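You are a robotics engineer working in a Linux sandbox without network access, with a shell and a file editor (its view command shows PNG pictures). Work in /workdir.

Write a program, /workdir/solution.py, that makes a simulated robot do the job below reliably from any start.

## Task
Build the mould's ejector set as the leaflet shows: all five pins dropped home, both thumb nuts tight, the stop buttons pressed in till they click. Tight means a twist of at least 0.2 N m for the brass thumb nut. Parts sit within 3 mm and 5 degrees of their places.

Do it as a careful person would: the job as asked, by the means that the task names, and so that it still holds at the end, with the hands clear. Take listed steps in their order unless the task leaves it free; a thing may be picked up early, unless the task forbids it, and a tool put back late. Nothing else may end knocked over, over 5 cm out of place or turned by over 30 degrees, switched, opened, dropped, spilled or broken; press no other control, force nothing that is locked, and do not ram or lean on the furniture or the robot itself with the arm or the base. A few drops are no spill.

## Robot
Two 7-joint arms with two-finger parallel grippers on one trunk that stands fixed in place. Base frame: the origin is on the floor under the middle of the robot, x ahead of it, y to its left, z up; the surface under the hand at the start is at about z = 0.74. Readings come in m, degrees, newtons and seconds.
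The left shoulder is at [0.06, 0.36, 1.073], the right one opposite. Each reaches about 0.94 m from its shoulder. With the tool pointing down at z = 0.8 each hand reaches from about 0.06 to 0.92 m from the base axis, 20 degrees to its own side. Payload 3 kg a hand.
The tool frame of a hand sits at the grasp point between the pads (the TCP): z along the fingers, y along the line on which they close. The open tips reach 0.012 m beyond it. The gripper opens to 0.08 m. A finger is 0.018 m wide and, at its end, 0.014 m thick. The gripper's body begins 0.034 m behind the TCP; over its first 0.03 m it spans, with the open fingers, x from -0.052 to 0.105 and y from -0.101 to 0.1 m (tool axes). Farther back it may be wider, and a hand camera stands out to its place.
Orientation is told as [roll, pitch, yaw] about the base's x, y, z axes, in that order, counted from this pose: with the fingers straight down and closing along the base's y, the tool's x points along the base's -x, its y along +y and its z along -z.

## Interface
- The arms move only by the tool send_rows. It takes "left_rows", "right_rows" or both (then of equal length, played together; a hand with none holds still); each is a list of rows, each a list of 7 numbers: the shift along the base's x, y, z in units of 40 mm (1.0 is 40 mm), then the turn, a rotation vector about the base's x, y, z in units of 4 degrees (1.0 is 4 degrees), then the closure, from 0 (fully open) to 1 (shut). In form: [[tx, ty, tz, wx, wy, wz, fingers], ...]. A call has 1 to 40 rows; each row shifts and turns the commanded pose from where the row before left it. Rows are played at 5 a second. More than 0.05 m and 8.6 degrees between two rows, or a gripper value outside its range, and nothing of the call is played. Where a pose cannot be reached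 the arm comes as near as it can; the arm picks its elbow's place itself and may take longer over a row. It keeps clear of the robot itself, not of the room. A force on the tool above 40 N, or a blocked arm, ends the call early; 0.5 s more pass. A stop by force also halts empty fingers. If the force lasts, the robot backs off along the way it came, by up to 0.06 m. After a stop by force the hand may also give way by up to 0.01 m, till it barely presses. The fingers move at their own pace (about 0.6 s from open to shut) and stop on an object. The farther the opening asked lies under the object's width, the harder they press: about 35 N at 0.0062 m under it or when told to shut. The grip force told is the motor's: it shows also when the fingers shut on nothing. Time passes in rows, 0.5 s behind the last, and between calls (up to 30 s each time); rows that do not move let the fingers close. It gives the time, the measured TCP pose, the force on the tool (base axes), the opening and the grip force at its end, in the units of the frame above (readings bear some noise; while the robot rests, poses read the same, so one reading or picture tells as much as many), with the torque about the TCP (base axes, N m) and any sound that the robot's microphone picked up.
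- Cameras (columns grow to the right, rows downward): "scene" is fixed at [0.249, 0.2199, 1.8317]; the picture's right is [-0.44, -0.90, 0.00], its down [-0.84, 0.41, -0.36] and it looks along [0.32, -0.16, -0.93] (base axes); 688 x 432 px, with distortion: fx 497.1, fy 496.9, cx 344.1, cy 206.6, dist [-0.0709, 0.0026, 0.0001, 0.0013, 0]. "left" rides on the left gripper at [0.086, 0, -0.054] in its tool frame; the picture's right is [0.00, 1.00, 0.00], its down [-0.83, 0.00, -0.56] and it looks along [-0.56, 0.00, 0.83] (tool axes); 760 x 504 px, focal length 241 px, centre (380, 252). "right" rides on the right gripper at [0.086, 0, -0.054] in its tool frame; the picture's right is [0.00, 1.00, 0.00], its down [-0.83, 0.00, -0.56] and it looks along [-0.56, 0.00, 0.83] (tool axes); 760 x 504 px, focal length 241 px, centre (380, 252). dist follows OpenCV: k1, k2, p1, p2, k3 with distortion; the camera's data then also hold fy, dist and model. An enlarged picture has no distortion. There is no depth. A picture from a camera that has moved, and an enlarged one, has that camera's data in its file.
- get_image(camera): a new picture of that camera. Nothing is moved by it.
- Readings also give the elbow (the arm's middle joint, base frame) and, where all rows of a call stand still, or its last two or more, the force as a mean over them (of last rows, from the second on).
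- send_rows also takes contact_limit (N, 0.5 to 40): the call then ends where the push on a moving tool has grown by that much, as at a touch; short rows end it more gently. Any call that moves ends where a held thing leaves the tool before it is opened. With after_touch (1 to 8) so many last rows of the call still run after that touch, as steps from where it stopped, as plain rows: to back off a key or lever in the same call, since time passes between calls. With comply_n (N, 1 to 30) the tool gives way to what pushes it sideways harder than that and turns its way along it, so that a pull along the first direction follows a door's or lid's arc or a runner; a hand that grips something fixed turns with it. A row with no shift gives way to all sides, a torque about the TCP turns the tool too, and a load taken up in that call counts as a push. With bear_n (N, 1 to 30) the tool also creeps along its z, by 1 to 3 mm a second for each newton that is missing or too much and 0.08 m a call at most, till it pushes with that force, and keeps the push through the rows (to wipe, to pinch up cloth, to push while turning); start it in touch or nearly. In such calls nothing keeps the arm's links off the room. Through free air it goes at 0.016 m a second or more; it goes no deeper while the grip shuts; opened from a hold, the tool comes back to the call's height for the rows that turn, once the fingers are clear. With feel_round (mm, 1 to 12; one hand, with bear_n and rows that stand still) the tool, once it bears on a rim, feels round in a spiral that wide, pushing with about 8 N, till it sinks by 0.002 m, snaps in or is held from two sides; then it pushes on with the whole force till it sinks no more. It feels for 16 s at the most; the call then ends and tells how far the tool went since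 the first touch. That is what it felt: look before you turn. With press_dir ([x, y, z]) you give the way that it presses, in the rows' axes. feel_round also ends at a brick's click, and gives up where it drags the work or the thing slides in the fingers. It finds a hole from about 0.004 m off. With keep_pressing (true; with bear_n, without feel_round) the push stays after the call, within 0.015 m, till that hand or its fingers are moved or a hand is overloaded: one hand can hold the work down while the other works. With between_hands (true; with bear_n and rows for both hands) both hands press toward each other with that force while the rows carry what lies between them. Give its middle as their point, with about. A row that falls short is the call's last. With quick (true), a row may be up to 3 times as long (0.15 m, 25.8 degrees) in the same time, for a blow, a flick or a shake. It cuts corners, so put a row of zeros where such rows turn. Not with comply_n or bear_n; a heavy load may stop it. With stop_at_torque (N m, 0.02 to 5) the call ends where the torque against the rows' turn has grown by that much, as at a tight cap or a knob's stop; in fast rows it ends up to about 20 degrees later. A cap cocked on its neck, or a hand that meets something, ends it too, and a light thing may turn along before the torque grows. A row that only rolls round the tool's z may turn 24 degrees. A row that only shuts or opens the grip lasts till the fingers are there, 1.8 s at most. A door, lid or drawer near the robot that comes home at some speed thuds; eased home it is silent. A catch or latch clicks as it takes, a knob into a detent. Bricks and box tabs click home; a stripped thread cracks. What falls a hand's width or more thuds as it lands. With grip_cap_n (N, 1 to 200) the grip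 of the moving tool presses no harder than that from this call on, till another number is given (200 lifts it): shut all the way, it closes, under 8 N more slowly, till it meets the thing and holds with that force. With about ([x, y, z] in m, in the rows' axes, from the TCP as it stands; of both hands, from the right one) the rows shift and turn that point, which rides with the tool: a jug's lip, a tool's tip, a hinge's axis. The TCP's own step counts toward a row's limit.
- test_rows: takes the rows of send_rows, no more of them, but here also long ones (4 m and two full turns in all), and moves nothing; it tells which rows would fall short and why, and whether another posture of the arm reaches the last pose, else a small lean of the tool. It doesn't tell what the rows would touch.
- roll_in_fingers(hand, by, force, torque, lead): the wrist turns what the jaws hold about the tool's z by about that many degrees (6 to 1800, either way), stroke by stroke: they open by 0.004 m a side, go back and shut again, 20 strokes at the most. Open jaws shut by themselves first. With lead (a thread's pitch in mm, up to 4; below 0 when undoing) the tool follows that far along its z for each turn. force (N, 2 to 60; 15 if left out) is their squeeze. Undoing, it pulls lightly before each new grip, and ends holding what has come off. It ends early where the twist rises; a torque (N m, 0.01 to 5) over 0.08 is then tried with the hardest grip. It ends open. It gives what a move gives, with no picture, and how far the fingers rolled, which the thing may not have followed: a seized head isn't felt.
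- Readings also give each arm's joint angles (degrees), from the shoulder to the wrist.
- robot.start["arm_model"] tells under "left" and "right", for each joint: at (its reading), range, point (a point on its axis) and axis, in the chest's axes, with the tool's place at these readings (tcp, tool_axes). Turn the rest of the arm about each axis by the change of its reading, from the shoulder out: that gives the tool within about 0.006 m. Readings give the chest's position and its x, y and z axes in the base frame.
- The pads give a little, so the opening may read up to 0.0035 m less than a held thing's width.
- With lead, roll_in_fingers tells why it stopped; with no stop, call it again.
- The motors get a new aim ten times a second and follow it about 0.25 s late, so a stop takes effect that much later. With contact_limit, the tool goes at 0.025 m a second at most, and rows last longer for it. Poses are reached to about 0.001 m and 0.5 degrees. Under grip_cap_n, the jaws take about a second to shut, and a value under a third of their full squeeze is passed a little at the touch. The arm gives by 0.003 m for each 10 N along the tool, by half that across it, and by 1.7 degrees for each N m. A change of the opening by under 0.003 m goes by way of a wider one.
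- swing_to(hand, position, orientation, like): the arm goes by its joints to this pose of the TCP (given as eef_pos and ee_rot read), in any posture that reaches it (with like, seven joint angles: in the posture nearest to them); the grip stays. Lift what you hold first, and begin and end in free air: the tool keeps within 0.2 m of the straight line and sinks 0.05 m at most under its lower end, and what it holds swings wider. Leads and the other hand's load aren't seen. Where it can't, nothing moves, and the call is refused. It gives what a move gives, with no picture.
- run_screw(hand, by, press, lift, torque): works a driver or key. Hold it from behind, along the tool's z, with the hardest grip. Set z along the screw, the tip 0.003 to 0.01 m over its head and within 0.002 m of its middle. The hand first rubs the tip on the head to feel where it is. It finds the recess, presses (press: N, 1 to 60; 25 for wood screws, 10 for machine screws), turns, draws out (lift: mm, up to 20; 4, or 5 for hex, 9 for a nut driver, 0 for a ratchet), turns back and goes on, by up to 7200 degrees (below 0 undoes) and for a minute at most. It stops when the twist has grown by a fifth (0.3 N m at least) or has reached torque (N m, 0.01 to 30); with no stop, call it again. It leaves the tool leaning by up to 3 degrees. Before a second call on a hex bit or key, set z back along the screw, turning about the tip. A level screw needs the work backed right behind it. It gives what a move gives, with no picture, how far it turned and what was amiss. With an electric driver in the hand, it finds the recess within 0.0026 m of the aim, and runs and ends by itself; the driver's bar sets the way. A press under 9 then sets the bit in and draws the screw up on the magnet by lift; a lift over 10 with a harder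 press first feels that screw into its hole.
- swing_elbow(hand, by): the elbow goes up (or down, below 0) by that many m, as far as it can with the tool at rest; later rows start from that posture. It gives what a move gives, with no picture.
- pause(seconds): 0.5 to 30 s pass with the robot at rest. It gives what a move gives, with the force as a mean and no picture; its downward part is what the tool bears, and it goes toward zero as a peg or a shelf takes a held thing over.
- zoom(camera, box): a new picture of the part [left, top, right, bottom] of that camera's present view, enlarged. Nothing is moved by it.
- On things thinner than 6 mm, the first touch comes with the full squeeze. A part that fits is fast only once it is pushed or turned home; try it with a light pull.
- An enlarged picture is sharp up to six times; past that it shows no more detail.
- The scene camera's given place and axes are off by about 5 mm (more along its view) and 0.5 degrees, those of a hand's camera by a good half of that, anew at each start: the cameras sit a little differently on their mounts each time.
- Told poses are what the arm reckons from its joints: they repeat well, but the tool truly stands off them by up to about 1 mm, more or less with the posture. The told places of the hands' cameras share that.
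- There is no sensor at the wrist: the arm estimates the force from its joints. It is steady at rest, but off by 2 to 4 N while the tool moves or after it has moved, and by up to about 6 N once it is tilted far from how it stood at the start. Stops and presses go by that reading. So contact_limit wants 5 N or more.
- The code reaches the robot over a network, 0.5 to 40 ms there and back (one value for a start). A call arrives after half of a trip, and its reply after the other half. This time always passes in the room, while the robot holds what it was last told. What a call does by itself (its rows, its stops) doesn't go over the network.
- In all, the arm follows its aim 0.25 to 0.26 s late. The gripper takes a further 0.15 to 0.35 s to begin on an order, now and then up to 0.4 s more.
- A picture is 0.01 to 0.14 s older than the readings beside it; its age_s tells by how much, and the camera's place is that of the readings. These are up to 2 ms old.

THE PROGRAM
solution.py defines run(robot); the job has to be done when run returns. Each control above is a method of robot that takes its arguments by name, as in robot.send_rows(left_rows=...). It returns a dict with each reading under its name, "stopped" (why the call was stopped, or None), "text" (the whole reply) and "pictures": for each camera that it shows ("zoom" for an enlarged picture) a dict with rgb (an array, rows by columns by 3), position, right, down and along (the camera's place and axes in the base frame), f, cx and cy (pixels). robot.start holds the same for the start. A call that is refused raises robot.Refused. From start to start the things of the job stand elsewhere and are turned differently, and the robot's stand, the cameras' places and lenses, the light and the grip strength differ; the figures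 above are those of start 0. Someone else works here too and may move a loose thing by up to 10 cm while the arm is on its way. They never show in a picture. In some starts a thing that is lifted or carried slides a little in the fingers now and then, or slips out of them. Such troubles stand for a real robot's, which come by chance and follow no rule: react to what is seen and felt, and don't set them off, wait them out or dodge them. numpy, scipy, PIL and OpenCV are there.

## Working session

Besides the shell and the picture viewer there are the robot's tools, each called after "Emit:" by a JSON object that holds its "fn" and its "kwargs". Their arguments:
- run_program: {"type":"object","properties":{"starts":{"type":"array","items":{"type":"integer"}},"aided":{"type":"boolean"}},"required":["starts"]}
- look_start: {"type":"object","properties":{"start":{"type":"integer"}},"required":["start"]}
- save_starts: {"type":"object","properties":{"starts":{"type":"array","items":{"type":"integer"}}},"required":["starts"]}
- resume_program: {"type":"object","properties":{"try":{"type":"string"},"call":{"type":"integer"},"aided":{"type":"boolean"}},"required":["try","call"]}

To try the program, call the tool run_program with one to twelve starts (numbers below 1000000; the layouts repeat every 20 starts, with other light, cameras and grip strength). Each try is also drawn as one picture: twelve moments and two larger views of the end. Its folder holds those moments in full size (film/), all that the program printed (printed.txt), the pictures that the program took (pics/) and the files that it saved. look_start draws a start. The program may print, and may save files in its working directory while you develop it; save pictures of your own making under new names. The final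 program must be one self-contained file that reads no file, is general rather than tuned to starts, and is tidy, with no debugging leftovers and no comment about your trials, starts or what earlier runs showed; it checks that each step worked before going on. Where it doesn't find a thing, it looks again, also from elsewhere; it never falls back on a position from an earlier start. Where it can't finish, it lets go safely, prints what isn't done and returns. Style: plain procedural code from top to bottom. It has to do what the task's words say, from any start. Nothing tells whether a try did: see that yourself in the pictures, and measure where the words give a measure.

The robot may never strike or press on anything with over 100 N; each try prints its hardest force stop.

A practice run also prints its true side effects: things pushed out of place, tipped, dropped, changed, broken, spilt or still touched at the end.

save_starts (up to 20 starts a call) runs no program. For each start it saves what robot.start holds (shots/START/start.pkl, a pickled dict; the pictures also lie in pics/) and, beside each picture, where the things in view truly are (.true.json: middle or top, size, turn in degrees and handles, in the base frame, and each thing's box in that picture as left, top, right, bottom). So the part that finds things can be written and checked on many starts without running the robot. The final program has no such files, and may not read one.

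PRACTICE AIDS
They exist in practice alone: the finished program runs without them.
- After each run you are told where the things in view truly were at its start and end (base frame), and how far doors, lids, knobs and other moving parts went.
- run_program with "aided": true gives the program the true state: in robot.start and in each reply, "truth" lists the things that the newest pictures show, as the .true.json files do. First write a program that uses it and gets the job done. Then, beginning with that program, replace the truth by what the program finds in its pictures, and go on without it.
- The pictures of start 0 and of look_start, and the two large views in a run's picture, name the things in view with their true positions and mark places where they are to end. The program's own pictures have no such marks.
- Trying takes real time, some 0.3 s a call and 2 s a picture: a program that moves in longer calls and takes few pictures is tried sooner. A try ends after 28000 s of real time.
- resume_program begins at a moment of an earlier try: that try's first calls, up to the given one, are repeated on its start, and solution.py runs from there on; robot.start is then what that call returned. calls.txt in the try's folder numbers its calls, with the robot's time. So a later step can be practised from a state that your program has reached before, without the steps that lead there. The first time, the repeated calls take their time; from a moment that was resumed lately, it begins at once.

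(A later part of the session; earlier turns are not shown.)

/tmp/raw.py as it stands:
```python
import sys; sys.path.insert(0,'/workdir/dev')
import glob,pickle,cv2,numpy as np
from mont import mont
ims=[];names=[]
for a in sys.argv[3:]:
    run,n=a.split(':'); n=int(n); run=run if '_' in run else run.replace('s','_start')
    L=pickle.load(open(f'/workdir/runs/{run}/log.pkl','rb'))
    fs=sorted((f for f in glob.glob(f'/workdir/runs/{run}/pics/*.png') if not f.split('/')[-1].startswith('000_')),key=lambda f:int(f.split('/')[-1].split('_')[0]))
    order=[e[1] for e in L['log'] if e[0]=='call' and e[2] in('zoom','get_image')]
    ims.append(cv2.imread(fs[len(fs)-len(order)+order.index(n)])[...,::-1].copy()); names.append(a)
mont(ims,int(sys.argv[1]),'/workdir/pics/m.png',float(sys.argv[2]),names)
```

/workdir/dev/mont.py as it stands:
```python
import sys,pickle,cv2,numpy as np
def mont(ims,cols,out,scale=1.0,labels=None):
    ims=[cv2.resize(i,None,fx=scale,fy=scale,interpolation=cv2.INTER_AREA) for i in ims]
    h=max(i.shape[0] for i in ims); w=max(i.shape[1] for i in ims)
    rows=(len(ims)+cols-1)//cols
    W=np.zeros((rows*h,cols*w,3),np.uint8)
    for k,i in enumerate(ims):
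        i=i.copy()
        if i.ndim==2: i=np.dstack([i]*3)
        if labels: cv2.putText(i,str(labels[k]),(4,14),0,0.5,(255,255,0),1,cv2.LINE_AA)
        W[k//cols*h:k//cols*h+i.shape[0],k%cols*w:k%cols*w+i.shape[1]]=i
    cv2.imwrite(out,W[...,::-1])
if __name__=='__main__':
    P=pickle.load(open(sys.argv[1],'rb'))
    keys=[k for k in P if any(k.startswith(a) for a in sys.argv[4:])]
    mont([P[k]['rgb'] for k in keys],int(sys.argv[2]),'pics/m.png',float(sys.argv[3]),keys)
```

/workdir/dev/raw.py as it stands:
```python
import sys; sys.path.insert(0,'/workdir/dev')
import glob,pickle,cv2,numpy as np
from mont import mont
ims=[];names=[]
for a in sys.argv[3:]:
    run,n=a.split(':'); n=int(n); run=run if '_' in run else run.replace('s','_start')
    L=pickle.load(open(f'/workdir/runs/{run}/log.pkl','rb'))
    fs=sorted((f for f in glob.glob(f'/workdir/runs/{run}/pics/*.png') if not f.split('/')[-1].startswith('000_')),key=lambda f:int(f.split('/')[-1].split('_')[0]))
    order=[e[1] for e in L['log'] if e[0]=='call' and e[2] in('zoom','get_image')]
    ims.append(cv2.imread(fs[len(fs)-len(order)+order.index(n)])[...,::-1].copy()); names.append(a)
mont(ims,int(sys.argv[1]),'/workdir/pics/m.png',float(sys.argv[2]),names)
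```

Emit:
{"fn": "run_program", "kwargs": {"starts": [2,5,9,10,11,12,13,14,15,16], "aided": true}}

```text
start 2: the program ran to its end; ended at 239 s after 167 calls; force stops 0; side effects: none; picture: runs/029_start2/film.png
truly, at the start (base frame, m): mould core plate middle [0.626, 0.026, 0.803], turned 4.0 degrees; ejector pin middle [0.698, -0.183, 0.79], turned -85.0 degrees; ejector pin middle [0.702, -0.233, 0.79], turned -85.0 degrees; ejector pin middle [0.706, -0.283, 0.79], turned -85.0 degrees; ejector pin middle [0.71, -0.333, 0.79], turned -85.0 degrees; bronze sprue pin middle [0.649, -0.202, 0.79], turned -85.0 degrees; die spring middle [0.527, -0.46, 0.755], turned 27.0 degrees; spacer rail middle [0.608, 0.485, 0.771], turned 42.0 degrees; die spring middle [0.516, -0.256, 0.755], turned -138.0 degrees; spacer rail middle [0.626, 0.267, 0.771], turned 128.0 degrees; red retainer plate middle [0.561, 0.157, 0.757], turned -2.0 degrees; green back plate middle [0.398, 0.211, 0.746], turned -114.0 degrees; brass thumb nut middle [0.534, -0.108, 0.747], turned -173.0 degrees; black stop button middle [0.654, -0.267, 0.78], turned -85.0 degrees; brass thumb nut middle [0.434, -0.13, 0.747], turned 1.0 degrees; black stop button middle [0.659, -0.322, 0.78], turned -85.0 degrees
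truly, at the end (base frame, m): mould core plate middle [0.626, 0.026, 0.803], turned 4.0 degrees; ejector pin middle [0.698, -0.183, 0.79], turned -85.0 degrees; ejector pin middle [0.702, -0.233, 0.79], turned -85.0 degrees; ejector pin middle [0.706, -0.283, 0.79], turned -85.0 degrees; ejector pin middle [0.71, -0.333, 0.79], turned -85.0 degrees; bronze sprue pin middle [0.649, -0.202, 0.79], turned -85.0 degrees; die spring middle [0.556, 0.022, 0.828], turned 27.0 degrees; spacer rail middle [0.629, -0.028, 0.844], turned 4.0 degrees; die spring middle [0.696, 0.031, 0.828], turned -133.0 degrees; spacer rail middle [0.622, 0.081, 0.844], turned -176.0 degrees; red retainer plate middle [0.561, 0.157, 0.757], turned -2.0 degrees; green back plate middle [0.398, 0.211, 0.746], turned -114.0 degrees; brass thumb nut middle [0.534, -0.108, 0.747], turned -173.0 degrees; black stop button middle [0.654, -0.267, 0.78], turned -85.0 degrees; brass thumb nut middle [0.434, -0.13, 0.747], turned 1.0 degrees; black stop button middle [0.659, -0.322, 0.78], turned -85.0 degrees
#39 DROP spring [ 515. -257.  793.] [ 537. -102.  876.]
#39 Trying again: dropped
#39    search #39 spring [ 526. -179.  835.]
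#41    found #41 [(0, array([ 528., -460.,  755.])), (0, array([ 526., -194.,  755.]))]
#71 DROP spring [ 526. -194.  793.] [ 590. -109.  872.]
#71 Trying again: dropped
#71    search #71 spring [ 558. -151.  833.]
#73    found #73 [(0, array([ 526., -194.,  755.]))]
#102 DROP rail [607. 485. 825.] [625. 311. 946.]
#102 Trying again: dropped
#102    search #102 rail [616. 398. 885.]
#104    found #104 [(0, array([626., 267., 771.])), (0, array([614., 404., 771.]))]
#139 DROP rail [625. 268. 825.] [644. 163. 918.]
#139 Trying again: dropped
#139    search #139 rail [634. 215. 872.]
#141    found #141 [(0, array([635., 217., 771.]))]
#167 calls 167 cpu 33 built 4

start 5: the program ran to its end; ended at 364 s after 196 calls; force stops 0; side effects: none; picture: runs/029_start5/film.png
truly, at the start (base frame, m): mould core plate middle [0.506, 0.092, 0.803], turned 147.0 degrees; ejector pin middle [0.638, -0.214, 0.79], turned -109.0 degrees; ejector pin middle [0.621, -0.261, 0.79], turned -109.0 degrees; ejector pin middle [0.605, -0.308, 0.79], turned -109.0 degrees; ejector pin middle [0.588, -0.356, 0.79], turned -109.0 degrees; bronze sprue pin middle [0.586, -0.212, 0.79], turned -109.0 degrees; die spring middle [0.404, -0.286, 0.755], turned 76.0 degrees; spacer rail middle [0.528, 0.479, 0.771], turned -176.0 degrees; die spring middle [0.657, -0.11, 0.755], turned -137.0 degrees; spacer rail middle [0.751, 0.426, 0.771], turned -115.0 degrees; red retainer plate middle [0.518, 0.251, 0.757], turned 0.0 degrees; green back plate middle [0.518, 0.343, 0.746], turned -166.0 degrees; brass thumb nut middle [0.409, -0.198, 0.747], turned 122.0 degrees; black stop button middle [0.564, -0.273, 0.78], turned -109.0 degrees; brass thumb nut middle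 [0.716, 0.02, 0.747], turned -60.0 degrees; black stop button middle [0.546, -0.325, 0.78], turned -109.0 degrees
truly, at the end (base frame, m): mould core plate middle [0.506, 0.092, 0.803], turned 147.0 degrees; ejector pin middle [0.638, -0.214, 0.79], turned -109.0 degrees; ejector pin middle [0.621, -0.261, 0.79], turned -109.0 degrees; ejector pin middle [0.605, -0.308, 0.79], turned -109.0 degrees; ejector pin middle [0.588, -0.356, 0.79], turned -109.0 degrees; bronze sprue pin middle [0.586, -0.212, 0.79], turned -109.0 degrees; die spring middle [0.565, 0.054, 0.828], turned 160.0 degrees; spacer rail middle [0.476, 0.046, 0.844], turned 146.0 degrees; die spring middle [0.57, -0.01, 0.755], turned -129.0 degrees; spacer rail middle [0.536, 0.138, 0.844], turned -33.0 degrees; red retainer plate middle [0.518, 0.251, 0.757], turned 0.0 degrees; green back plate middle [0.518, 0.343, 0.746], turned -166.0 degrees; brass thumb nut middle [0.409, -0.198, 0.747], turned 122.0 degrees; black stop button middle [0.564, -0.273, 0.78], turned -109.0 degrees; brass thumb nut middle [0.716, 0.02, 0.747], turned -60.0 degrees; black stop button middle [0.546, -0.325, 0.78], turned -109.0 degrees
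#33 Trying again: the spring is not where it was
#33    search #33 spring [ 405. -286.  755.]
#35    found #35 [(1, array([ 666., -107.,  750.])), (0, array([ 364., -357.,  755.]))]
#46 DROP spring [ 363. -357.  792.] [ 393. -293.  848.]
#46 Trying again: dropped
#46    search #46 spring [ 378. -325.  820.]
#48    found #48 [(1, array([ 668., -105.,  750.])), (0, array([ 368., -358.,  755.]))]
#57 Trying again: the spring slipped out of the fingers
#57    search #57 spring [ 367. -358.  780.]
#59    found #59 [(1, array([ 665., -106.,  750.])), (1, array([ 343., -373.,  750.]))]
#83 Trying again: the spring is not where it was
#94 DROP spring [ 658. -110.  793.] [511.  58. 887.]
#94 Trying again: dropped
#94    search #94 spring [584. -26. 840.]
#96    found #96 [(0, array([571.,  -9., 755.]))]
#98 TROUBLE there is no room to take the spring
#100 Trying again: the rail is not where it was
#100    search #100 rail [469.  28. 771.]
#125    found #125 [(0, array([750., 427., 771.])), (0, array([528., 478., 771.]))]
#136 DROP rail [751. 427. 825.] [706. 354. 888.]
#136 Trying again: dropped
#136    search #136 rail [728. 390. 856.]
#138    found #138 [(0, array([752., 427., 771.])), (0, array([528., 478., 771.]))]
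#174 DROP rail [528. 480. 826.] [513. 340. 962.]
#174 Trying again: dropped
#174    search #174 rail [520. 410. 894.]
#176    found #176 [(0, array([530., 425., 771.]))]
#196 calls 196 cpu 110 built 3

start 9: the program ran to its end; ended at 235 s after 173 calls; force stops 0; side effects: none; picture: runs/029_start9/film.png
truly, at the start (base frame, m): mould core plate middle [0.299, -0.041, 0.803], turned -95.0 degrees; ejector pin middle [0.563, -0.198, 0.79], turned -101.0 degrees; ejector pin middle [0.554, -0.247, 0.79], turned -101.0 degrees; ejector pin middle [0.544, -0.296, 0.79], turned -101.0 degrees; ejector pin middle [0.534, -0.345, 0.79], turned -101.0 degrees; bronze sprue pin middle [0.512, -0.203, 0.79], turned -101.0 degrees; die spring middle [0.547, -0.445, 0.755], turned -134.0 degrees; spacer rail middle [0.531, 0.338, 0.771], turned 51.0 degrees; die spring middle [0.458, -0.055, 0.755], turned 125.0 degrees; spacer rail middle [0.491, 0.503, 0.771], turned 167.0 degrees; red retainer plate middle [0.488, 0.156, 0.757], turned -140.0 degrees; green back plate middle [0.337, 0.272, 0.746], turned 73.0 degrees; brass thumb nut middle [0.544, 0.025, 0.747], turned 4.0 degrees; black stop button middle [0.499, -0.267, 0.78], turned -101.0 degrees; brass thumb nut middle [0.385, -0.211, 0.747], turned 15.0 degrees; black stop button middle [0.488, -0.321, 0.78], turned -101.0 degrees
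truly, at the end (base frame, m): mould core plate middle [0.299, -0.041, 0.803], turned -95.0 degrees; ejector pin middle [0.563, -0.198, 0.79], turned -101.0 degrees; ejector pin middle [0.554, -0.247, 0.79], turned -101.0 degrees; ejector pin middle [0.544, -0.296, 0.79], turned -101.0 degrees; ejector pin middle [0.534, -0.345, 0.79], turned -101.0 degrees; bronze sprue pin middle [0.512, -0.203, 0.79], turned -101.0 degrees; die spring middle [0.294, -0.11, 0.828], turned -119.0 degrees; spacer rail middle [0.354, -0.046, 0.844], turned 85.0 degrees; die spring middle [0.305, 0.029, 0.828], turned 117.0 degrees; spacer rail middle [0.244, -0.037, 0.844], turned 86.0 degrees; red retainer plate middle [0.488, 0.156, 0.757], turned -140.0 degrees; green back plate middle [0.337, 0.272, 0.746], turned 73.0 degrees; brass thumb nut middle [0.544, 0.025, 0.747], turned 4.0 degrees; black stop button middle [0.499, -0.267, 0.78], turned -101.0 degrees; brass thumb nut middle [0.385, -0.211, 0.747], turned 15.0 degrees; black stop button middle [0.488, -0.321, 0.78], turned -101.0 degrees
#39 DROP spring [ 548. -445.  794.] [ 505. -390.  849.]
#39 Trying again: dropped
#39    search #39 spring [ 527. -418.  821.]
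#41    found #41 [(0, array([459., -52., 755.])), (0, array([ 548., -444.,  755.]))]
#74 DROP spring [459. -55. 795.] [336.  13. 899.]
#74 Trying again: dropped
#74    search #74 spring [398. -21. 847.]
#76    found #76 [(0, array([416., -30., 755.]))]
#108 DROP rail [491. 503. 826.] [480. 434. 892.]
#108 Trying again: dropped
#108    search #108 rail [486. 469. 859.]
#110    found #110 [(0, array([498., 507., 771.])), (0, array([530., 336., 771.])), (1, array([208., 431., 749.]))]
#145 DROP rail [498. 507. 826.] [381. 286. 946.]
#145 Trying again: dropped
#145    search #145 rail [440. 396. 886.]
#147    found #147 [(0, array([413., 353., 771.]))]
#173 calls 173 cpu 33 built 4

start 10: the program ran to its end; ended at 317 s after 223 calls; force stops 0; side effects: none; picture: runs/029_start10/film.png
truly, at the start (base frame, m): mould core plate middle [0.571, 0.097, 0.803], turned 2.0 degrees; ejector pin middle [0.587, -0.176, 0.79], turned -90.0 degrees; ejector pin middle [0.587, -0.226, 0.79], turned -90.0 degrees; ejector pin middle [0.587, -0.276, 0.79], turned -90.0 degrees; ejector pin middle [0.587, -0.326, 0.79], turned -90.0 degrees; bronze sprue pin middle [0.537, -0.191, 0.79], turned -90.0 degrees; die spring middle [0.451, -0.272, 0.755], turned 32.0 degrees; spacer rail middle [0.462, 0.307, 0.771], turned -110.0 degrees; die spring middle [0.66, -0.131, 0.755], turned -136.0 degrees; spacer rail middle [0.448, 0.473, 0.771], turned 11.0 degrees; red retainer plate middle [0.661, 0.232, 0.757], turned 15.0 degrees; green back plate middle [0.669, 0.396, 0.746], turned 138.0 degrees; brass thumb nut middle [0.395, -0.118, 0.747], turned 73.0 degrees; black stop button middle [0.537, -0.256, 0.78], turned -90.0 degrees; brass thumb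 nut middle [0.376, -0.456, 0.747], turned -112.0 degrees; black stop button middle [0.537, -0.311, 0.78], turned -90.0 degrees
truly, at the end (base frame, m): mould core plate middle [0.571, 0.097, 0.803], turned 2.0 degrees; ejector pin middle [0.587, -0.176, 0.79], turned -90.0 degrees; ejector pin middle [0.587, -0.226, 0.79], turned -90.0 degrees; ejector pin middle [0.587, -0.276, 0.79], turned -90.0 degrees; ejector pin middle [0.587, -0.326, 0.79], turned -90.0 degrees; bronze sprue pin middle [0.537, -0.191, 0.79], turned -90.0 degrees; die spring middle [0.641, 0.099, 0.828], turned 33.0 degrees; spacer rail middle [0.569, 0.152, 0.844], turned -179.0 degrees; die spring middle [0.501, 0.095, 0.828], turned 104.0 degrees; spacer rail middle [0.573, 0.042, 0.844], turned -178.0 degrees; red retainer plate middle [0.661, 0.233, 0.757], turned 15.0 degrees; green back plate middle [0.669, 0.396, 0.746], turned 138.0 degrees; brass thumb nut middle [0.395, -0.118, 0.747], turned 73.0 degrees; black stop button middle [0.537, -0.256, 0.78], turned -90.0 degrees; brass thumb nut middle [0.376, -0.456, 0.747], turned -112.0 degrees; black stop button middle [0.537, -0.311, 0.78], turned -90.0 degrees
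#39 Trying again: the spring slipped out of the fingers
#39    search #39 spring [ 660. -132.  780.]
#41    found #41 [(0, array([ 454., -277.,  755.])), (1, array([ 660., -158.,  750.]))]
#52 DROP spring [ 450. -271.  793.] [ 483. -209.  850.]
#52 Trying again: dropped
#52    search #52 spring [ 467. -240.  821.]
#54    found #54 [(0, array([ 655., -158.,  755.])), (0, array([ 451., -271.,  755.]))]
#78 Trying again: the spring is not where it was
#89 DROP spring [ 660. -154.  781.] [ 633. -113.  850.]
#89 Trying again: dropped
#89    search #89 spring [ 646. -134.  816.]
#91    found #91 [(1, array([ 660., -157.,  750.]))]
#125 DROP rail [448. 472. 825.] [597. 197. 936.]
#125 Trying again: dropped
#125    search #125 rail [522. 335. 881.]
#127    found #127 [(0, array([461., 307., 771.])), (1, array([560., 293., 749.]))]
#200 DROP rail [540. 375. 826.] [552. 306. 960.]
#200 Trying again: dropped
#200    search #200 rail [546. 340. 893.]
#202    found #202 [(0, array([542., 376., 771.]))]
#223 calls 223 cpu 39 built 4

start 11: the program ran to its end; ended at 264 s after 179 calls; force stops 0; side effects: none; picture: runs/029_start11/film.png
truly, at the start (base frame, m): mould core plate middle [0.612, -0.031, 0.803], turned -171.0 degrees; ejector pin middle [0.572, -0.235, 0.79], turned -90.0 degrees; ejector pin middle [0.572, -0.285, 0.79], turned -90.0 degrees; ejector pin middle [0.573, -0.335, 0.79], turned -90.0 degrees; ejector pin middle [0.573, -0.385, 0.79], turned -90.0 degrees; bronze sprue pin middle [0.522, -0.25, 0.79], turned -90.0 degrees; die spring middle [0.41, 0.044, 0.755], turned 102.0 degrees; spacer rail middle [0.472, 0.448, 0.771], turned 61.0 degrees; die spring middle [0.792, -0.3, 0.755], turned -91.0 degrees; spacer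 rail middle [0.702, 0.189, 0.771], turned 97.0 degrees; red retainer plate middle [0.455, 0.207, 0.757], turned 6.0 degrees; green back plate middle [0.525, 0.312, 0.746], turned -11.0 degrees; brass thumb nut middle [0.47, 0.117, 0.747], turned 64.0 degrees; black stop button middle [0.523, -0.315, 0.78], turned -90.0 degrees; brass thumb nut middle [0.441, -0.128, 0.747], turned 57.0 degrees; black stop button middle [0.523, -0.37, 0.78], turned -90.0 degrees
truly, at the end (base frame, m): mould core plate middle [0.612, -0.031, 0.803], turned -171.0 degrees; ejector pin middle [0.572, -0.235, 0.79], turned -90.0 degrees; ejector pin middle [0.572, -0.285, 0.79], turned -90.0 degrees; ejector pin middle [0.573, -0.335, 0.79], turned -90.0 degrees; ejector pin middle [0.573, -0.385, 0.79], turned -90.0 degrees; bronze sprue pin middle [0.522, -0.25, 0.79], turned -90.0 degrees; die spring middle [0.543, -0.041, 0.828], turned 106.0 degrees; spacer rail middle [0.622, -0.085, 0.844], turned 9.0 degrees; die spring middle [0.682, -0.019, 0.828], turned -100.0 degrees; spacer rail middle [0.604, 0.024, 0.844], turned 9.0 degrees; red retainer plate middle [0.455, 0.207, 0.757], turned 6.0 degrees; green back plate middle [0.525, 0.312, 0.746], turned -11.0 degrees; brass thumb nut middle [0.47, 0.117, 0.747], turned 64.0 degrees; black stop button middle [0.523, -0.315, 0.78], turned -90.0 degrees; brass thumb nut middle [0.441, -0.128, 0.747], turned 57.0 degrees; black stop button middle [0.523, -0.37, 0.78], turned -90.0 degrees
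#40 DROP spring [411.  45. 792.] [517. -26. 898.]
#40 Trying again: dropped
#40    search #40 spring [464.  10. 845.]
#42    found #42 [(0, array([ 791., -300.,  755.])), (0, array([451.,  18., 755.]))]
#78 DROP spring [ 793. -297.  795.] [ 756. -205. 1006.]
#78 Trying again: dropped
#78    search #78 spring [ 774. -251.  901.]
#80    found #80 [(0, array([ 791., -302.,  755.]))]
#115 DROP rail [472. 449. 826.] [484. 415. 946.]
#115 Trying again: dropped
#115    search #115 rail [478. 432. 886.]
#117    found #117 [(0, array([481., 454., 771.])), (0, array([700., 183., 771.]))]
#148 DROP rail [703. 188. 828.] [603.  94. 922.]
#148 Trying again: dropped
#148    search #148 rail [653. 141. 875.]
#150    found #150 [(0, array([623., 118., 771.]))]
#179 calls 179 cpu 33 built 4

start 12: the program ran to its end; ended at 245 s after 180 calls; force stops 0; side effects: none; picture: runs/029_start12/film.png
truly, at the start (base frame, m): mould core plate middle [0.498, -0.055, 0.803], turned -177.0 degrees; ejector pin middle [0.608, -0.234, 0.79], turned -122.0 degrees; ejector pin middle [0.582, -0.276, 0.79], turned -122.0 degrees; ejector pin middle [0.555, -0.319, 0.79], turned -122.0 degrees; ejector pin middle [0.529, -0.361, 0.79], turned -122.0 degrees; bronze sprue pin middle [0.558, -0.22, 0.79], turned -122.0 degrees; die spring middle [0.753, -0.105, 0.755], turned 122.0 degrees; spacer rail middle [0.712, 0.325, 0.771], turned 96.0 degrees; die spring middle [0.765, 0.059, 0.755], turned -144.0 degrees; spacer rail middle [0.502, 0.203, 0.771], turned 59.0 degrees; red retainer plate middle [0.689, 0.191, 0.757], turned 2.0 degrees; green back plate middle [0.502, 0.423, 0.746], turned 162.0 degrees; brass thumb nut middle [0.637, -0.443, 0.747],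 turned -63.0 degrees; black stop button middle [0.523, -0.276, 0.78], turned -122.0 degrees; brass thumb nut middle [0.693, -0.037, 0.747], turned -121.0 degrees; black stop button middle [0.495, -0.322, 0.78], turned -122.0 degrees
truly, at the end (base frame, m): 
#34 Trying again: the spring is not where it was
#34    search #34 spring [ 753. -104.  755.]
#36    found #36 [(0, array([765.,  59., 755.])), (0, array([682., -98., 755.]))]
#48 DROP spring [682. -98. 792.] [458. -64. 913.]
#48 Trying again: dropped
#48    search #48 spring [570. -81. 852.]
#50    found #50 [(1, array([770.,  62., 750.])), (0, array([547., -77., 828.]))]
#85 DROP spring [766.  59. 792.] [567. -51. 905.]
#85 Trying again: dropped
#85    search #85 spring [666.   4. 849.]
#87    found #87 [(1, array([727.,   2., 750.]))]
#118 DROP rail [501. 203. 826.] [499. 170. 947.]
#118 Trying again: dropped
#118    search #118 rail [500. 187. 886.]
#120    found #120 [(0, array([714., 321., 771.])), (0, array([501., 204., 771.]))]
#153 DROP rail [711. 326. 825.] [676. 274. 883.]
#153 Trying again: dropped
#153    search #153 rail [694. 300. 854.]
#155    found #155 [(0, array([711., 327., 771.]))]
#180 calls 180 cpu 35 built 4

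start 13: the program ran to its end; ended at 598 s after 258 calls; force stops 0; side effects: none; picture: runs/029_start13/film.png
truly, at the start (base frame, m): mould core plate middle [0.549, -0.022, 0.803], turned -95.0 degrees; ejector pin middle [0.469, -0.19, 0.79], turned -60.0 degrees; ejector pin middle [0.493, -0.234, 0.79], turned -60.0 degrees; ejector pin middle [0.518, -0.277, 0.79], turned -60.0 degrees; ejector pin middle [0.543, -0.321, 0.79], turned -60.0 degrees; bronze sprue pin middle [0.433, -0.228, 0.79], turned -60.0 degrees; die spring middle [0.426, 0.015, 0.755], turned 129.0 degrees; spacer rail middle [0.326, 0.35, 0.771], turned -42.0 degrees; die spring middle [0.286, -0.229, 0.755], turned 101.0 degrees; spacer rail middle [0.631, 0.313, 0.771], turned 125.0 degrees; red retainer plate middle [0.464, 0.134, 0.757], turned 0.0 degrees; green back plate middle [0.378, 0.229, 0.746], turned -7.0 degrees; brass thumb nut middle [0.626, -0.317, 0.747], turned -51.0 degrees; black stop button middle [0.465, -0.285, 0.78], turned -60.0 degrees; brass thumb nut middle [0.286, -0.037, 0.747], turned 108.0 degrees; black stop button middle [0.492, -0.332, 0.78], turned -60.0 degrees
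truly, at the end (base frame, m): mould core plate middle [0.549, -0.022, 0.803], turned -95.0 degrees; ejector pin middle [0.469, -0.19, 0.79], turned -60.0 degrees; ejector pin middle [0.493, -0.234, 0.79], turned -60.0 degrees; ejector pin middle [0.518, -0.277, 0.79], turned -60.0 degrees; ejector pin middle [0.543, -0.321, 0.79], turned -60.0 degrees; bronze sprue pin middle [0.433, -0.228, 0.79], turned -60.0 degrees; die spring middle [0.543, -0.091, 0.828], turned 133.0 degrees; spacer rail middle [0.604, -0.026, 0.844], turned -95.0 degrees; die spring middle [0.556, 0.048, 0.828], turned 114.0 degrees; spacer rail middle [0.516, 0.268, 0.778], turned -160.0 degrees; red retainer plate middle [0.464, 0.134, 0.757], turned 0.0 degrees; green back plate middle [0.377, 0.229, 0.746], turned -6.0 degrees; brass thumb nut middle [0.626, -0.317, 0.747], turned -51.0 degrees; black stop button middle [0.465, -0.285, 0.78], turned -60.0 degrees; brass thumb nut middle [0.286, -0.037, 0.747], turned 108.0 degrees; black stop button middle [0.492, -0.332, 0.78], turned -60.0 degrees
#42 DROP spring [426.  15. 794.] [542. -92. 908.]
#42 Trying again: dropped
#42    search #42 spring [484. -38. 851.]
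#44    found #44 [(0, array([ 289., -232.,  755.])), (0, array([490., -42., 828.]))]
#75 DROP spring [ 287. -230.  794.] [ 335. -179.  852.]
#75 Trying again: dropped
#75    search #75 spring [ 311. -204.  823.]
#77    found #77 [(0, array([ 290., -228.,  755.]))]
#107 DROP rail [631. 313. 826.] [631. 312. 976.]
#107 Trying again: dropped
#107    search #107 rail [631. 313. 901.]
#109    found #109 [(0, array([325., 349., 771.])), (0, array([631., 314., 771.]))]
#120 Trying again: the rail slipped out of the fingers
#120    search #120 rail [636. 207. 901.]
#122    found #122 [(0, array([325., 349., 771.])), (1, array([567., 239., 749.]))]
#132 Trying again: the rail slipped out of the fingers
#132    search #132 rail [326. 350. 815.]
#134    found #134 [(1, array([566., 241., 749.])), (0, array([326., 351., 771.]))]
#203 Trying again: the rail is not where it was
#203    search #203 rail [525. 270. 771.]
#207    found #207 [(0, array([519., 269., 771.]))]
#209 Trying again: the rail is not where it was
#209    search #209 rail [519. 269. 771.]
#213    found #213 [(0, array([519., 270., 771.]))]
#215 Trying again: the rail is not where it was
#215    search #215 rail [519. 270. 771.]
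#219    found #219 [(0, array([519., 269., 771.]))]
#221 Trying again: the rail is not where it was
#221    search #221 rail [519. 269. 771.]
#225    found #225 [(0, array([519., 269., 771.]))]
#227 Trying again: the rail is not where it was
#227    search #227 rail [519. 269. 771.]
#231    found #231 [(0, array([520., 269., 771.]))]
#233 Trying again: the rail is not where it was
#233    search #233 rail [520. 269. 771.]
#237    found #237 [(0, array([519., 269., 771.]))]
#239 Trying again: the rail is not where it was
#239    search #239 rail [519. 269. 771.]
#243    found #243 [(0, array([519., 269., 771.]))]
#245 Trying again: the rail is not where it was
#245    search #245 rail [519. 269. 771.]
#249    found #249 [(0, array([520., 269., 771.]))]
#251 Trying again: the rail is not where it was
#251    search #251 rail [520. 269. 771.]
#255    found #255 [(0, array([519., 269., 771.]))]
#257 Trying again: the rail is not where it was
#257 TROUBLE the rail could not be put in
#258 calls 258 cpu 201 built 3

start 14: the program ran to its end; ended at 234 s after 165 calls; force stops 0; side effects: none; picture: runs/029_start14/film.png
truly, at the start (base frame, m): mould core plate middle [0.524, -0.011, 0.803], turned 174.0 degrees; ejector pin middle [0.535, -0.182, 0.79], turned -80.0 degrees; ejector pin middle [0.544, -0.232, 0.79], turned -80.0 degrees; ejector pin middle [0.553, -0.281, 0.79], turned -80.0 degrees; ejector pin middle [0.562, -0.33, 0.79], turned -80.0 degrees; bronze sprue pin middle [0.488, -0.206, 0.79], turned -80.0 degrees; die spring middle [0.406, 0.139, 0.755], turned -172.0 degrees; die spring middle [0.319, -0.148, 0.755], turned -37.0 degrees; spacer rail middle [0.631, 0.492, 0.771], turned -144.0 degrees; red retainer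 plate middle [0.561, 0.268, 0.757], turned -61.0 degrees; green back plate middle [0.412, 0.295, 0.746], turned -119.0 degrees; brass thumb nut middle [0.319, -0.332, 0.747], turned 174.0 degrees; black stop button middle [0.5, -0.27, 0.78], turned -80.0 degrees; brass thumb nut middle [0.389, 0.097, 0.747], turned 78.0 degrees; black stop button middle [0.51, -0.324, 0.78], turned -80.0 degrees; leaflet middle [0.808, 0.093, 0.873], turned -81.0 degrees
truly, at the end (base frame, m): mould core plate middle [0.524, -0.011, 0.803], turned 174.0 degrees; ejector pin middle [0.535, -0.182, 0.79], turned -80.0 degrees; ejector pin middle [0.544, -0.232, 0.79], turned -80.0 degrees; ejector pin middle [0.553, -0.281, 0.79], turned -80.0 degrees; ejector pin middle [0.562, -0.33, 0.79], turned -80.0 degrees; bronze sprue pin middle [0.488, -0.206, 0.79], turned -80.0 degrees; die spring middle [0.455, -0.005, 0.828], turned -175.0 degrees; spacer rail middle [0.519, -0.066, 0.844], turned 174.0 degrees; die spring middle [0.595, -0.018, 0.828], turned -30.0 degrees; spacer rail middle [0.53, 0.043, 0.844], turned 174.0 degrees; red retainer plate middle [0.561, 0.268, 0.757], turned -61.0 degrees; green back plate middle [0.412, 0.295, 0.746], turned -119.0 degrees; brass thumb nut middle [0.319, -0.332, 0.747], turned 174.0 degrees; black stop button middle [0.5, -0.27, 0.78], turned -80.0 degrees; brass thumb nut middle [0.389, 0.097, 0.747], turned 78.0 degrees; black stop button middle [0.51, -0.324, 0.78], turned -80.0 degrees
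#39 DROP spring [ 320. -148.  793.] [ 412. -105.  870.]
#39 Trying again: dropped
#39    search #39 spring [ 366. -126.  832.]
#41    found #41 [(0, array([407., 140., 755.])), (0, array([ 321., -148.,  755.]))]
#75 DROP spring [407. 140. 793.] [406. 140. 883.]
#75 Trying again: dropped
#75    search #75 spring [406. 140. 838.]
#77    found #77 [(0, array([407., 139., 755.]))]
#110 DROP rail [631. 493. 825.] [579. 325. 906.]
#110 Trying again: dropped
#110    search #110 rail [605. 409. 866.]
#112    found #112 [(0, array([303., 513., 771.])), (0, array([604., 413., 771.]))]
#143 DROP rail [309. 511. 827.] [328. 442. 962.]
#143 Trying again: dropped
#143    search #143 rail [319. 477. 895.]
#145    found #145 [(0, array([307., 513., 771.]))]
#165 calls 165 cpu 30 built 4

start 15: the program ran to its end; ended at 816 s after 368 calls; force stops 0; side effects: none; picture: runs/029_start15/film.png
truly, at the start (base frame, m): mould core plate middle [0.436, 0.093, 0.803], turned 175.0 degrees; ejector pin middle [0.554, -0.081, 0.79], turned -80.0 degrees; ejector pin middle [0.562, -0.13, 0.79], turned -80.0 degrees; ejector pin middle [0.571, -0.179, 0.79], turned -80.0 degrees; ejector pin middle [0.58, -0.229, 0.79], turned -80.0 degrees; bronze sprue pin middle [0.507, -0.104, 0.79], turned -80.0 degrees; die spring middle [0.376, -0.15, 0.755], turned 171.0 degrees; spacer rail middle [0.431, 0.487, 0.771], turned 138.0 degrees; die spring middle [0.487, -0.31, 0.755], turned -179.0 degrees; spacer rail middle [0.64, 0.398, 0.771], turned -38.0 degrees; red retainer plate middle [0.433, 0.25, 0.757], turned 11.0 degrees; green back plate middle [0.399, 0.345, 0.746], turned 5.0 degrees; brass thumb nut middle [0.385, -0.015, 0.747], turned 63.0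 degrees; black stop button middle [0.518, -0.168, 0.78], turned -80.0 degrees; brass thumb nut middle [0.555, -0.309, 0.747], turned 63.0 degrees; black stop button middle [0.528, -0.223, 0.78], turned -80.0 degrees
truly, at the end (base frame, m): mould core plate middle [0.436, 0.093, 0.803], turned 175.0 degrees; ejector pin middle [0.554, -0.081, 0.79], turned -80.0 degrees; ejector pin middle [0.562, -0.13, 0.79], turned -80.0 degrees; ejector pin middle [0.571, -0.179, 0.79], turned -80.0 degrees; ejector pin middle [0.58, -0.229, 0.79], turned -80.0 degrees; bronze sprue pin middle [0.507, -0.104, 0.79], turned -80.0 degrees; die spring middle [0.144, 0.139, 0.055], turned 172.0 degrees; spacer rail middle [0.432, 0.427, 0.777], turned -122.0 degrees; die spring middle [0.365, 0.1, 0.828], turned -174.0 degrees; spacer rail middle [0.43, 0.039, 0.844], turned -5.0 degrees; red retainer plate middle [0.433, 0.25, 0.757], turned 11.0 degrees; green back plate middle [0.397, 0.336, 0.746], turned 4.0 degrees; brass thumb nut middle [0.385, -0.015, 0.747], turned 63.0 degrees; black stop button middle [0.518, -0.168, 0.78], turned -80.0 degrees; brass thumb nut middle [0.555, -0.309, 0.747], turned 63.0 degrees; black stop button middle [0.528, -0.223, 0.78], turned -80.0 degrees
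#39 DROP spring [ 377. -150.  792.] [366. 100. 906.]
#39 Trying again: dropped
#39    search #39 spring [371. -25. 849.]
#98    found #98 [(1, array([ 479., -303.,  750.]))]
#101 Trying again: the spring is not where it was
#101    search #101 spring [ 479. -303.  750.]
#148    found #148 [(0, array([ 483., -312.,  755.]))]
#166    search #166 spring [ 479. -303.  750.]
#213    found #213 []
#213 TROUBLE no spring is to be seen
#227 DROP rail [430. 487. 825.] [436. 380. 946.]
#227 Trying again: dropped
#227    search #227 rail [433. 433. 886.]
#229    found #229 [(1, array([414., 463., 749.])), (0, array([639., 399., 771.]))]
#290 Trying again: the rail is not where it was
#295 Trying again: the rail is not where it was
#295    search #295 rail [432. 431. 771.]
#299    found #299 [(0, array([432., 431., 771.]))]
#304 Trying again: the rail is not where it was
#304    search #304 rail [432. 431. 771.]
#308    found #308 [(0, array([433., 431., 771.]))]
#313 Trying again: the rail is not where it was
#313    search #313 rail [431. 431. 771.]
#317    found #317 [(0, array([432., 431., 771.]))]
#322 Trying again: the rail is not where it was
#322    search #322 rail [432. 431. 771.]
#326    found #326 [(0, array([432., 431., 771.]))]
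#331 Trying again: the rail is not where it was
#331    search #331 rail [432. 431. 771.]
#335    found #335 [(0, array([432., 431., 771.]))]
#340 Trying again: the rail is not where it was
#340    search #340 rail [432. 431. 771.]
#344    found #344 [(0, array([432., 430., 771.]))]
#349 Trying again: the rail is not where it was
#349    search #349 rail [432. 430. 771.]
#353    found #353 [(0, array([433., 431., 771.]))]
#358 Trying again: the rail is not where it was
#358    search #358 rail [432. 431. 771.]
#362    found #362 [(0, array([432., 431., 771.]))]
#367 Trying again: the rail is not where it was
#367 TROUBLE the rail could not be put in
#368 calls 368 cpu 172 built 2

start 16: the program ran to its end; ended at 236 s after 168 calls; force stops 0; side effects: none; picture: runs/029_start16/film.png
truly, at the start (base frame, m): mould core plate middle [0.527, 0.086, 0.803], turned -98.0 degrees; ejector pin middle [0.654, -0.084, 0.79], turned -87.0 degrees; ejector pin middle [0.657, -0.134, 0.79], turned -87.0 degrees; ejector pin middle [0.659, -0.184, 0.79], turned -87.0 degrees; ejector pin middle [0.662, -0.234, 0.79], turned -87.0 degrees; bronze sprue pin middle [0.605, -0.101, 0.79], turned -87.0 degrees; die spring middle [0.495, -0.078, 0.755], turned 112.0 degrees; spacer rail middle [0.45, 0.552, 0.771], turned 118.0 degrees; die spring middle [0.62, -0.342, 0.755], turned -50.0 degrees; spacer rail middle [0.848, 0.366, 0.771], turned -7.0 degrees; red retainer plate middle [0.509, 0.265, 0.757], turned 4.0 degrees; green back plate middle [0.593, 0.386, 0.746], turned -13.0 degrees; brass thumb nut middle [0.763, -0.01, 0.747], turned -46.0 degrees; black stop button middle [0.608, -0.166, 0.78], turned -87.0 degrees; brass thumb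 nut middle [0.458, -0.164, 0.747], turned 38.0 degrees; black stop button middle [0.611, -0.221, 0.78], turned -87.0 degrees
truly, at the end (base frame, m): mould core plate middle [0.527, 0.086, 0.803], turned -98.0 degrees; ejector pin middle [0.654, -0.084, 0.79], turned -87.0 degrees; ejector pin middle [0.657, -0.134, 0.79], turned -87.0 degrees; ejector pin middle [0.659, -0.184, 0.79], turned -87.0 degrees; ejector pin middle [0.662, -0.234, 0.79], turned -87.0 degrees; bronze sprue pin middle [0.605, -0.101, 0.79], turned -87.0 degrees; die spring middle [0.518, 0.018, 0.828], turned 119.0 degrees; spacer rail middle [0.581, 0.079, 0.844], turned 82.0 degrees; die spring middle [0.537, 0.156, 0.828], turned -63.0 degrees; spacer rail middle [0.473, 0.093, 0.844], turned -98.0 degrees; red retainer plate middle [0.509, 0.265, 0.757], turned 4.0 degrees; green back plate middle [0.593, 0.386, 0.746], turned -13.0 degrees; brass thumb nut middle [0.763, -0.01, 0.747], turned -46.0 degrees; black stop button middle [0.608, -0.166, 0.78], turned -87.0 degrees; brass thumb nut middle [0.458, -0.164, 0.747], turned 38.0 degrees; black stop button middle [0.611, -0.221, 0.78], turned -87.0 degrees
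#39 DROP spring [ 620. -341.  793.] [527. -17. 900.]
#39 Trying again: dropped
#39    search #39 spring [ 574. -179.  846.]
#41    found #41 [(0, array([ 552., -109.,  755.])), (0, array([494., -79., 755.]))]
#72 DROP spring [ 553. -109.  795.] [551. -77. 915.]
#72 Trying again: dropped
#72    search #72 spring [552. -93. 855.]
#74    found #74 [(0, array([ 553., -107.,  755.]))]
#108 DROP rail [450. 552. 825.] [483. 456. 895.]
#108 Trying again: dropped
#108    search #108 rail [466. 504. 860.]
#110    found #110 [(0, array([851., 365., 771.])), (0, array([448., 552., 771.]))]
#144 DROP rail [837. 368. 829.] [661. 245. 980.]
#144 Trying again: dropped
#144    search #144 rail [749. 306. 904.]
#146    found #146 [(0, array([736., 283., 771.]))]
#168 calls 168 cpu 32 built 4
```

```bash
cd /workdir && grep -v "^      #\|   short\|twist\|calibrate" runs/029_start5/detail.txt | sed -n 1,62p | cut -c1-200; python3 dev/raw.py 3 0.7 029s5:57 029s5:59 029s5:96 029s5:98 029s5:100 2>&1 | tail -1;  python3 dev/raw.py 3 0.7 029s5:50 029s5:53 029s5:59 029s5:96 029s5:98 029s5:100; cat dev/t6.py
```

```text
    fit #8 rack [ 1.44 -1.19  0.  ] [ 0.    0.   -0.21] share 0.96 [ 589.1 -272.5  740. ] 0.2s
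    fit #10 rack [-2.14  0.08  0.  ] [0.   0.   0.08] share 0.99 [ 588.4 -273.   740. ] 0.2s
survey #10 {'core': [(502, 92, -34)], 'rack': [(588, -273, -109)], 'rail': [(751, 427, -114), (469, 28, -34)], 'spring': [(655, -105, 0), (402, -283, 0)], 'leaflet': [(910, 55, -79)]}
== spring (70, 0, 813.0)  #28 t=50
    fit #30 refine spring [ 3.44 -3.35  0.  ]
   got plan #30 spring right rest 0 [ 405. -286.  755.] cost 4 
    fit #33 refine spring None
    fit #33 examine spring []
Trying again: the spring is not where it was
   search #33 spring [ 405. -286.  755.]
    fit #35 examine spring [(1, array([ 666., -107.,  750.]), np.float64(1.0)), (0, array([ 364., -357.,  755.]), np.float64(1.0))]
   found #35 [(1, array([ 666., -107.,  750.])), (0, array([ 364., -357.,  755.]))]
    fit #37 refine spring [-0.32  0.32  0.  ]
   got plan #37 spring right rest 0 [ 364. -357.  755.] cost 7 
    fit #40 refine spring [-0.83 -0.14  0.  ]
   got #44 right [ 362.7 -357.2  792.4  -10.     0.     0.2] w 19.5
DROP spring [ 363. -357.  792.] [ 393. -293.  848.]
Trying again: dropped
   search #46 spring [ 378. -325.  820.]
    fit #48 examine spring [(1, array([ 668., -105.,  750.]), np.float64(1.0)), (0, array([ 368., -358.,  755.]), np.float64(1.0))]
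   found #48 [(1, array([ 668., -105.,  750.])), (0, array([ 368., -358.,  755.]))]
    fit #50 refine spring [-0.92  0.22  0.  ]
   got plan #50 spring right rest 0 [ 367. -358.  755.] cost 6 
    fit #53 refine spring [-0.62  0.31  0.  ]
Trying again: the spring slipped out of the fingers
   search #57 spring [ 367. -358.  780.]
    fit #59 examine spring [(1, array([ 665., -106.,  750.]), np.float64(1.0)), (1, array([ 343., -373.,  750.]), np.float64(1.0))]
   found #59 [(1, array([ 665., -106.,  750.])), (1, array([ 343., -373.,  750.]))]
    fit #61 refine spring [0.46 0.31 0.  ]
   got plan #61 spring right rest 1 [ 343. -372.  750.] cost 20 
    fit #64 refine spring [-0.97  0.05  0.  ]
   got #68 right [ 344.7 -371.5  781.2   26.8   45.     0.5] w 18.2
    fit #71 core [-0.28  0.07 -0.16] [ 0.    0.   -0.14] share 0.62 [505.8  92.4 739.8] 0.4s
== spring (-70, 0, 813.0)  #81 t=116
    fit #83 refine spring None
    fit #83 examine spring [(0, array([ 658., -110.,  755.]), np.float64(1.0))]
Trying again: the spring is not where it was
    fit #85 refine spring [-0.16  0.22  0.  ]
   got plan #85 spring right rest 0 [ 658. -109.  755.] cost 4 
    fit #88 refine spring [-0.28 -0.34  0.  ]
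   got #92 right [ 657.7 -109.9  792.9   29.6   -0.2    0.2] w 18.3
DROP spring [ 658. -110.  793.] [511.  58. 887.]
Trying again: dropped
   search #94 spring [584. -26. 840.]
    fit #96 examine spring [(0, array([571.,  -9., 755.]), np.float64(1.0))]
   found #96 [(0, array([571.,  -9., 755.]))]
    fit #98 refine spring [-0.15 -0.27  0.  ]
TROUBLE there is no room to take the spring
== rail (0, 55, 813.0)  #98 t=139
    fit #100 rail [7.61 3.86 0.  ] [0.   0.   0.19] share 0.26 [476.7  32.3 740. ] 0.2s
    fit #100 refine rail None
    fit #100 rail [-0.49  3.19  0.  ] [ 0.    0.   -1.41] share 0.17 [484.4  24.2 740. ] 0.1s
    fit #100 rail [2.33 4.03 0.  ] [ 0.    0.   -1.26] share 0.19 [454.8  46.7 740. ] 0.2s
    fit #100 rail [2.86 0.4  0.  ] [0.   0.   1.47] share 0.20 [430.2 151.  740. ] 0.1s
    fit #100 rail [ 0.84 -0.06 -0.  ] [0.   0.   0.53] share 0.50 [444.8  33.2 815. ] 0.1s
    fit #100 rail [ 1.7   0.46 -0.  ] [0.   0.   0.36] share 0.08 [416.3  83.8 813. ] 0.2s
    fit #100 rail [1.62 1.64 0.  ] [0.   0.   2.33] share 0.26 [482.3  91.  813. ] 0.2s
    fit #100 rail [ 1.12 -0.56  0.  ] [ 0.    0.   -0.15] share 0.25 [420.6  94.8 813. ] 0.1s
    fit #100 rail [-0.09  1.49  0.  ] [0.   0.   0.79] share 0.16 [439.8  81.2 813. ] 0.1s
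    fit #100 rail [ 0.9  -0.53  0.  ] [0.   0.   0.61] share 0.55 [452.5  41.1 822. ] 0.1s
    fit #100 rail [0.99 0.33 0.  ] [0.   0.   0.73] share 0.48 [431.1 145.  822. ] 0.1s
    fit #100 rail [ 0.73 -1.1   0.  ] [0.   0.   0.63] share 0.48 [471.6  28.5 822. ] 0.1s
ValueError: 57 is not in list
"""fallen grasps: self clearance, and feasibility at random places"""
import sys; sys.path.insert(0,'/workdir/dev')
from t5 import *
import copy,collections
snaps=pickle.load(open('/workdir/dev/layouts.pkl','rb'))
for kind in FALLEN:
    for rest in range(1,len(RESTS[kind])):
        for g in grasps(kind,rest):
            P=apply(g['tool'],hand_points(g['width']+3)); lo,hi=map(np.array,bounds(kind))
            d=np.linalg.norm(np.maximum(np.maximum(lo-P,P-hi),0),axis=1); n=len(np.concatenate([box_points(*b,s) for b,s in zip(hand_boxes(g['width']+3)[:6],[5]*2+[7]*4)]))
            t=resting(kind,rest,0,0,0,0)@g['tool']
            print(kind,rest,round(lean(t)),g['width'],'body clearance %.1f'%d[n:].min(),'lowest %.1f'%apply(t,hand_points(g['wide']))[:,2].min())
rng=np.random.default_rng(0)
for s in sorted(snaps):
    layout(s); world['things']=copy.deepcopy(snaps[s]['things'])
    a=[(shut_in(r,STEPS[:-2]),shut_in(r,STEPS)) for r in loose('rail')]
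    if any(x or y for x,y in a): print('shut in',s,a)
for kind,n in (('spring',0),('rail',13)):
  C=collections.Counter(); t0=time.time()
  for s in sorted(snaps):
    if s==1: continue
    for k in range(int(sys.argv[1])):
        layout(s); world['things']=copy.deepcopy(snaps[s]['things']); world['built']=STEPS[:n]
        for kk,_ in STEPS[:n]: world['things'][kk]=[]; world['racked'][kk]=[]
        p0=world['things'][kind].pop(k%2); core=world['things']['core'][0]
        for _ in range(50):
            c=p0[:2,3]+(core[:2,3]-p0[:2,3])*rng.uniform(0,.5)+rng.normal(0,30,2)
            p=resting(kind,1,*c,TABLE,rng.uniform(0,360))
            if gaps(apply(p,box_points(*bounds(kind),8)),obstacles()[1:]).min()>1: break
        seq=[]; remember(kind,p)
        for it in range(5):
            try: w=way_for(kind,p,seat(STEPS[n][1])) or way_to_make_room(kind,p,seat(STEPS[n][1]))
            except Trouble: seq.append('X'); break
            if not w['goals']: seq.append('in'); break
            goal=ranked(w['hand'],w['goals'],w['tool'],w['loose'],obstacles([(w['kind'],w['pose'])]))[0][1]
            mine=w['kind']==kind and same_place(kind,w['pose'],p)
            forget(w['kind'],w['pose']); remember(w['kind'],goal)
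            if mine: p=goal
            seq.append('r%d'%rest_of(kind,goal) if mine else 'other')
        C[' '.join(seq)]+=1
  print(kind,C.most_common(),'%.0fs'%(time.time()-t0))
```

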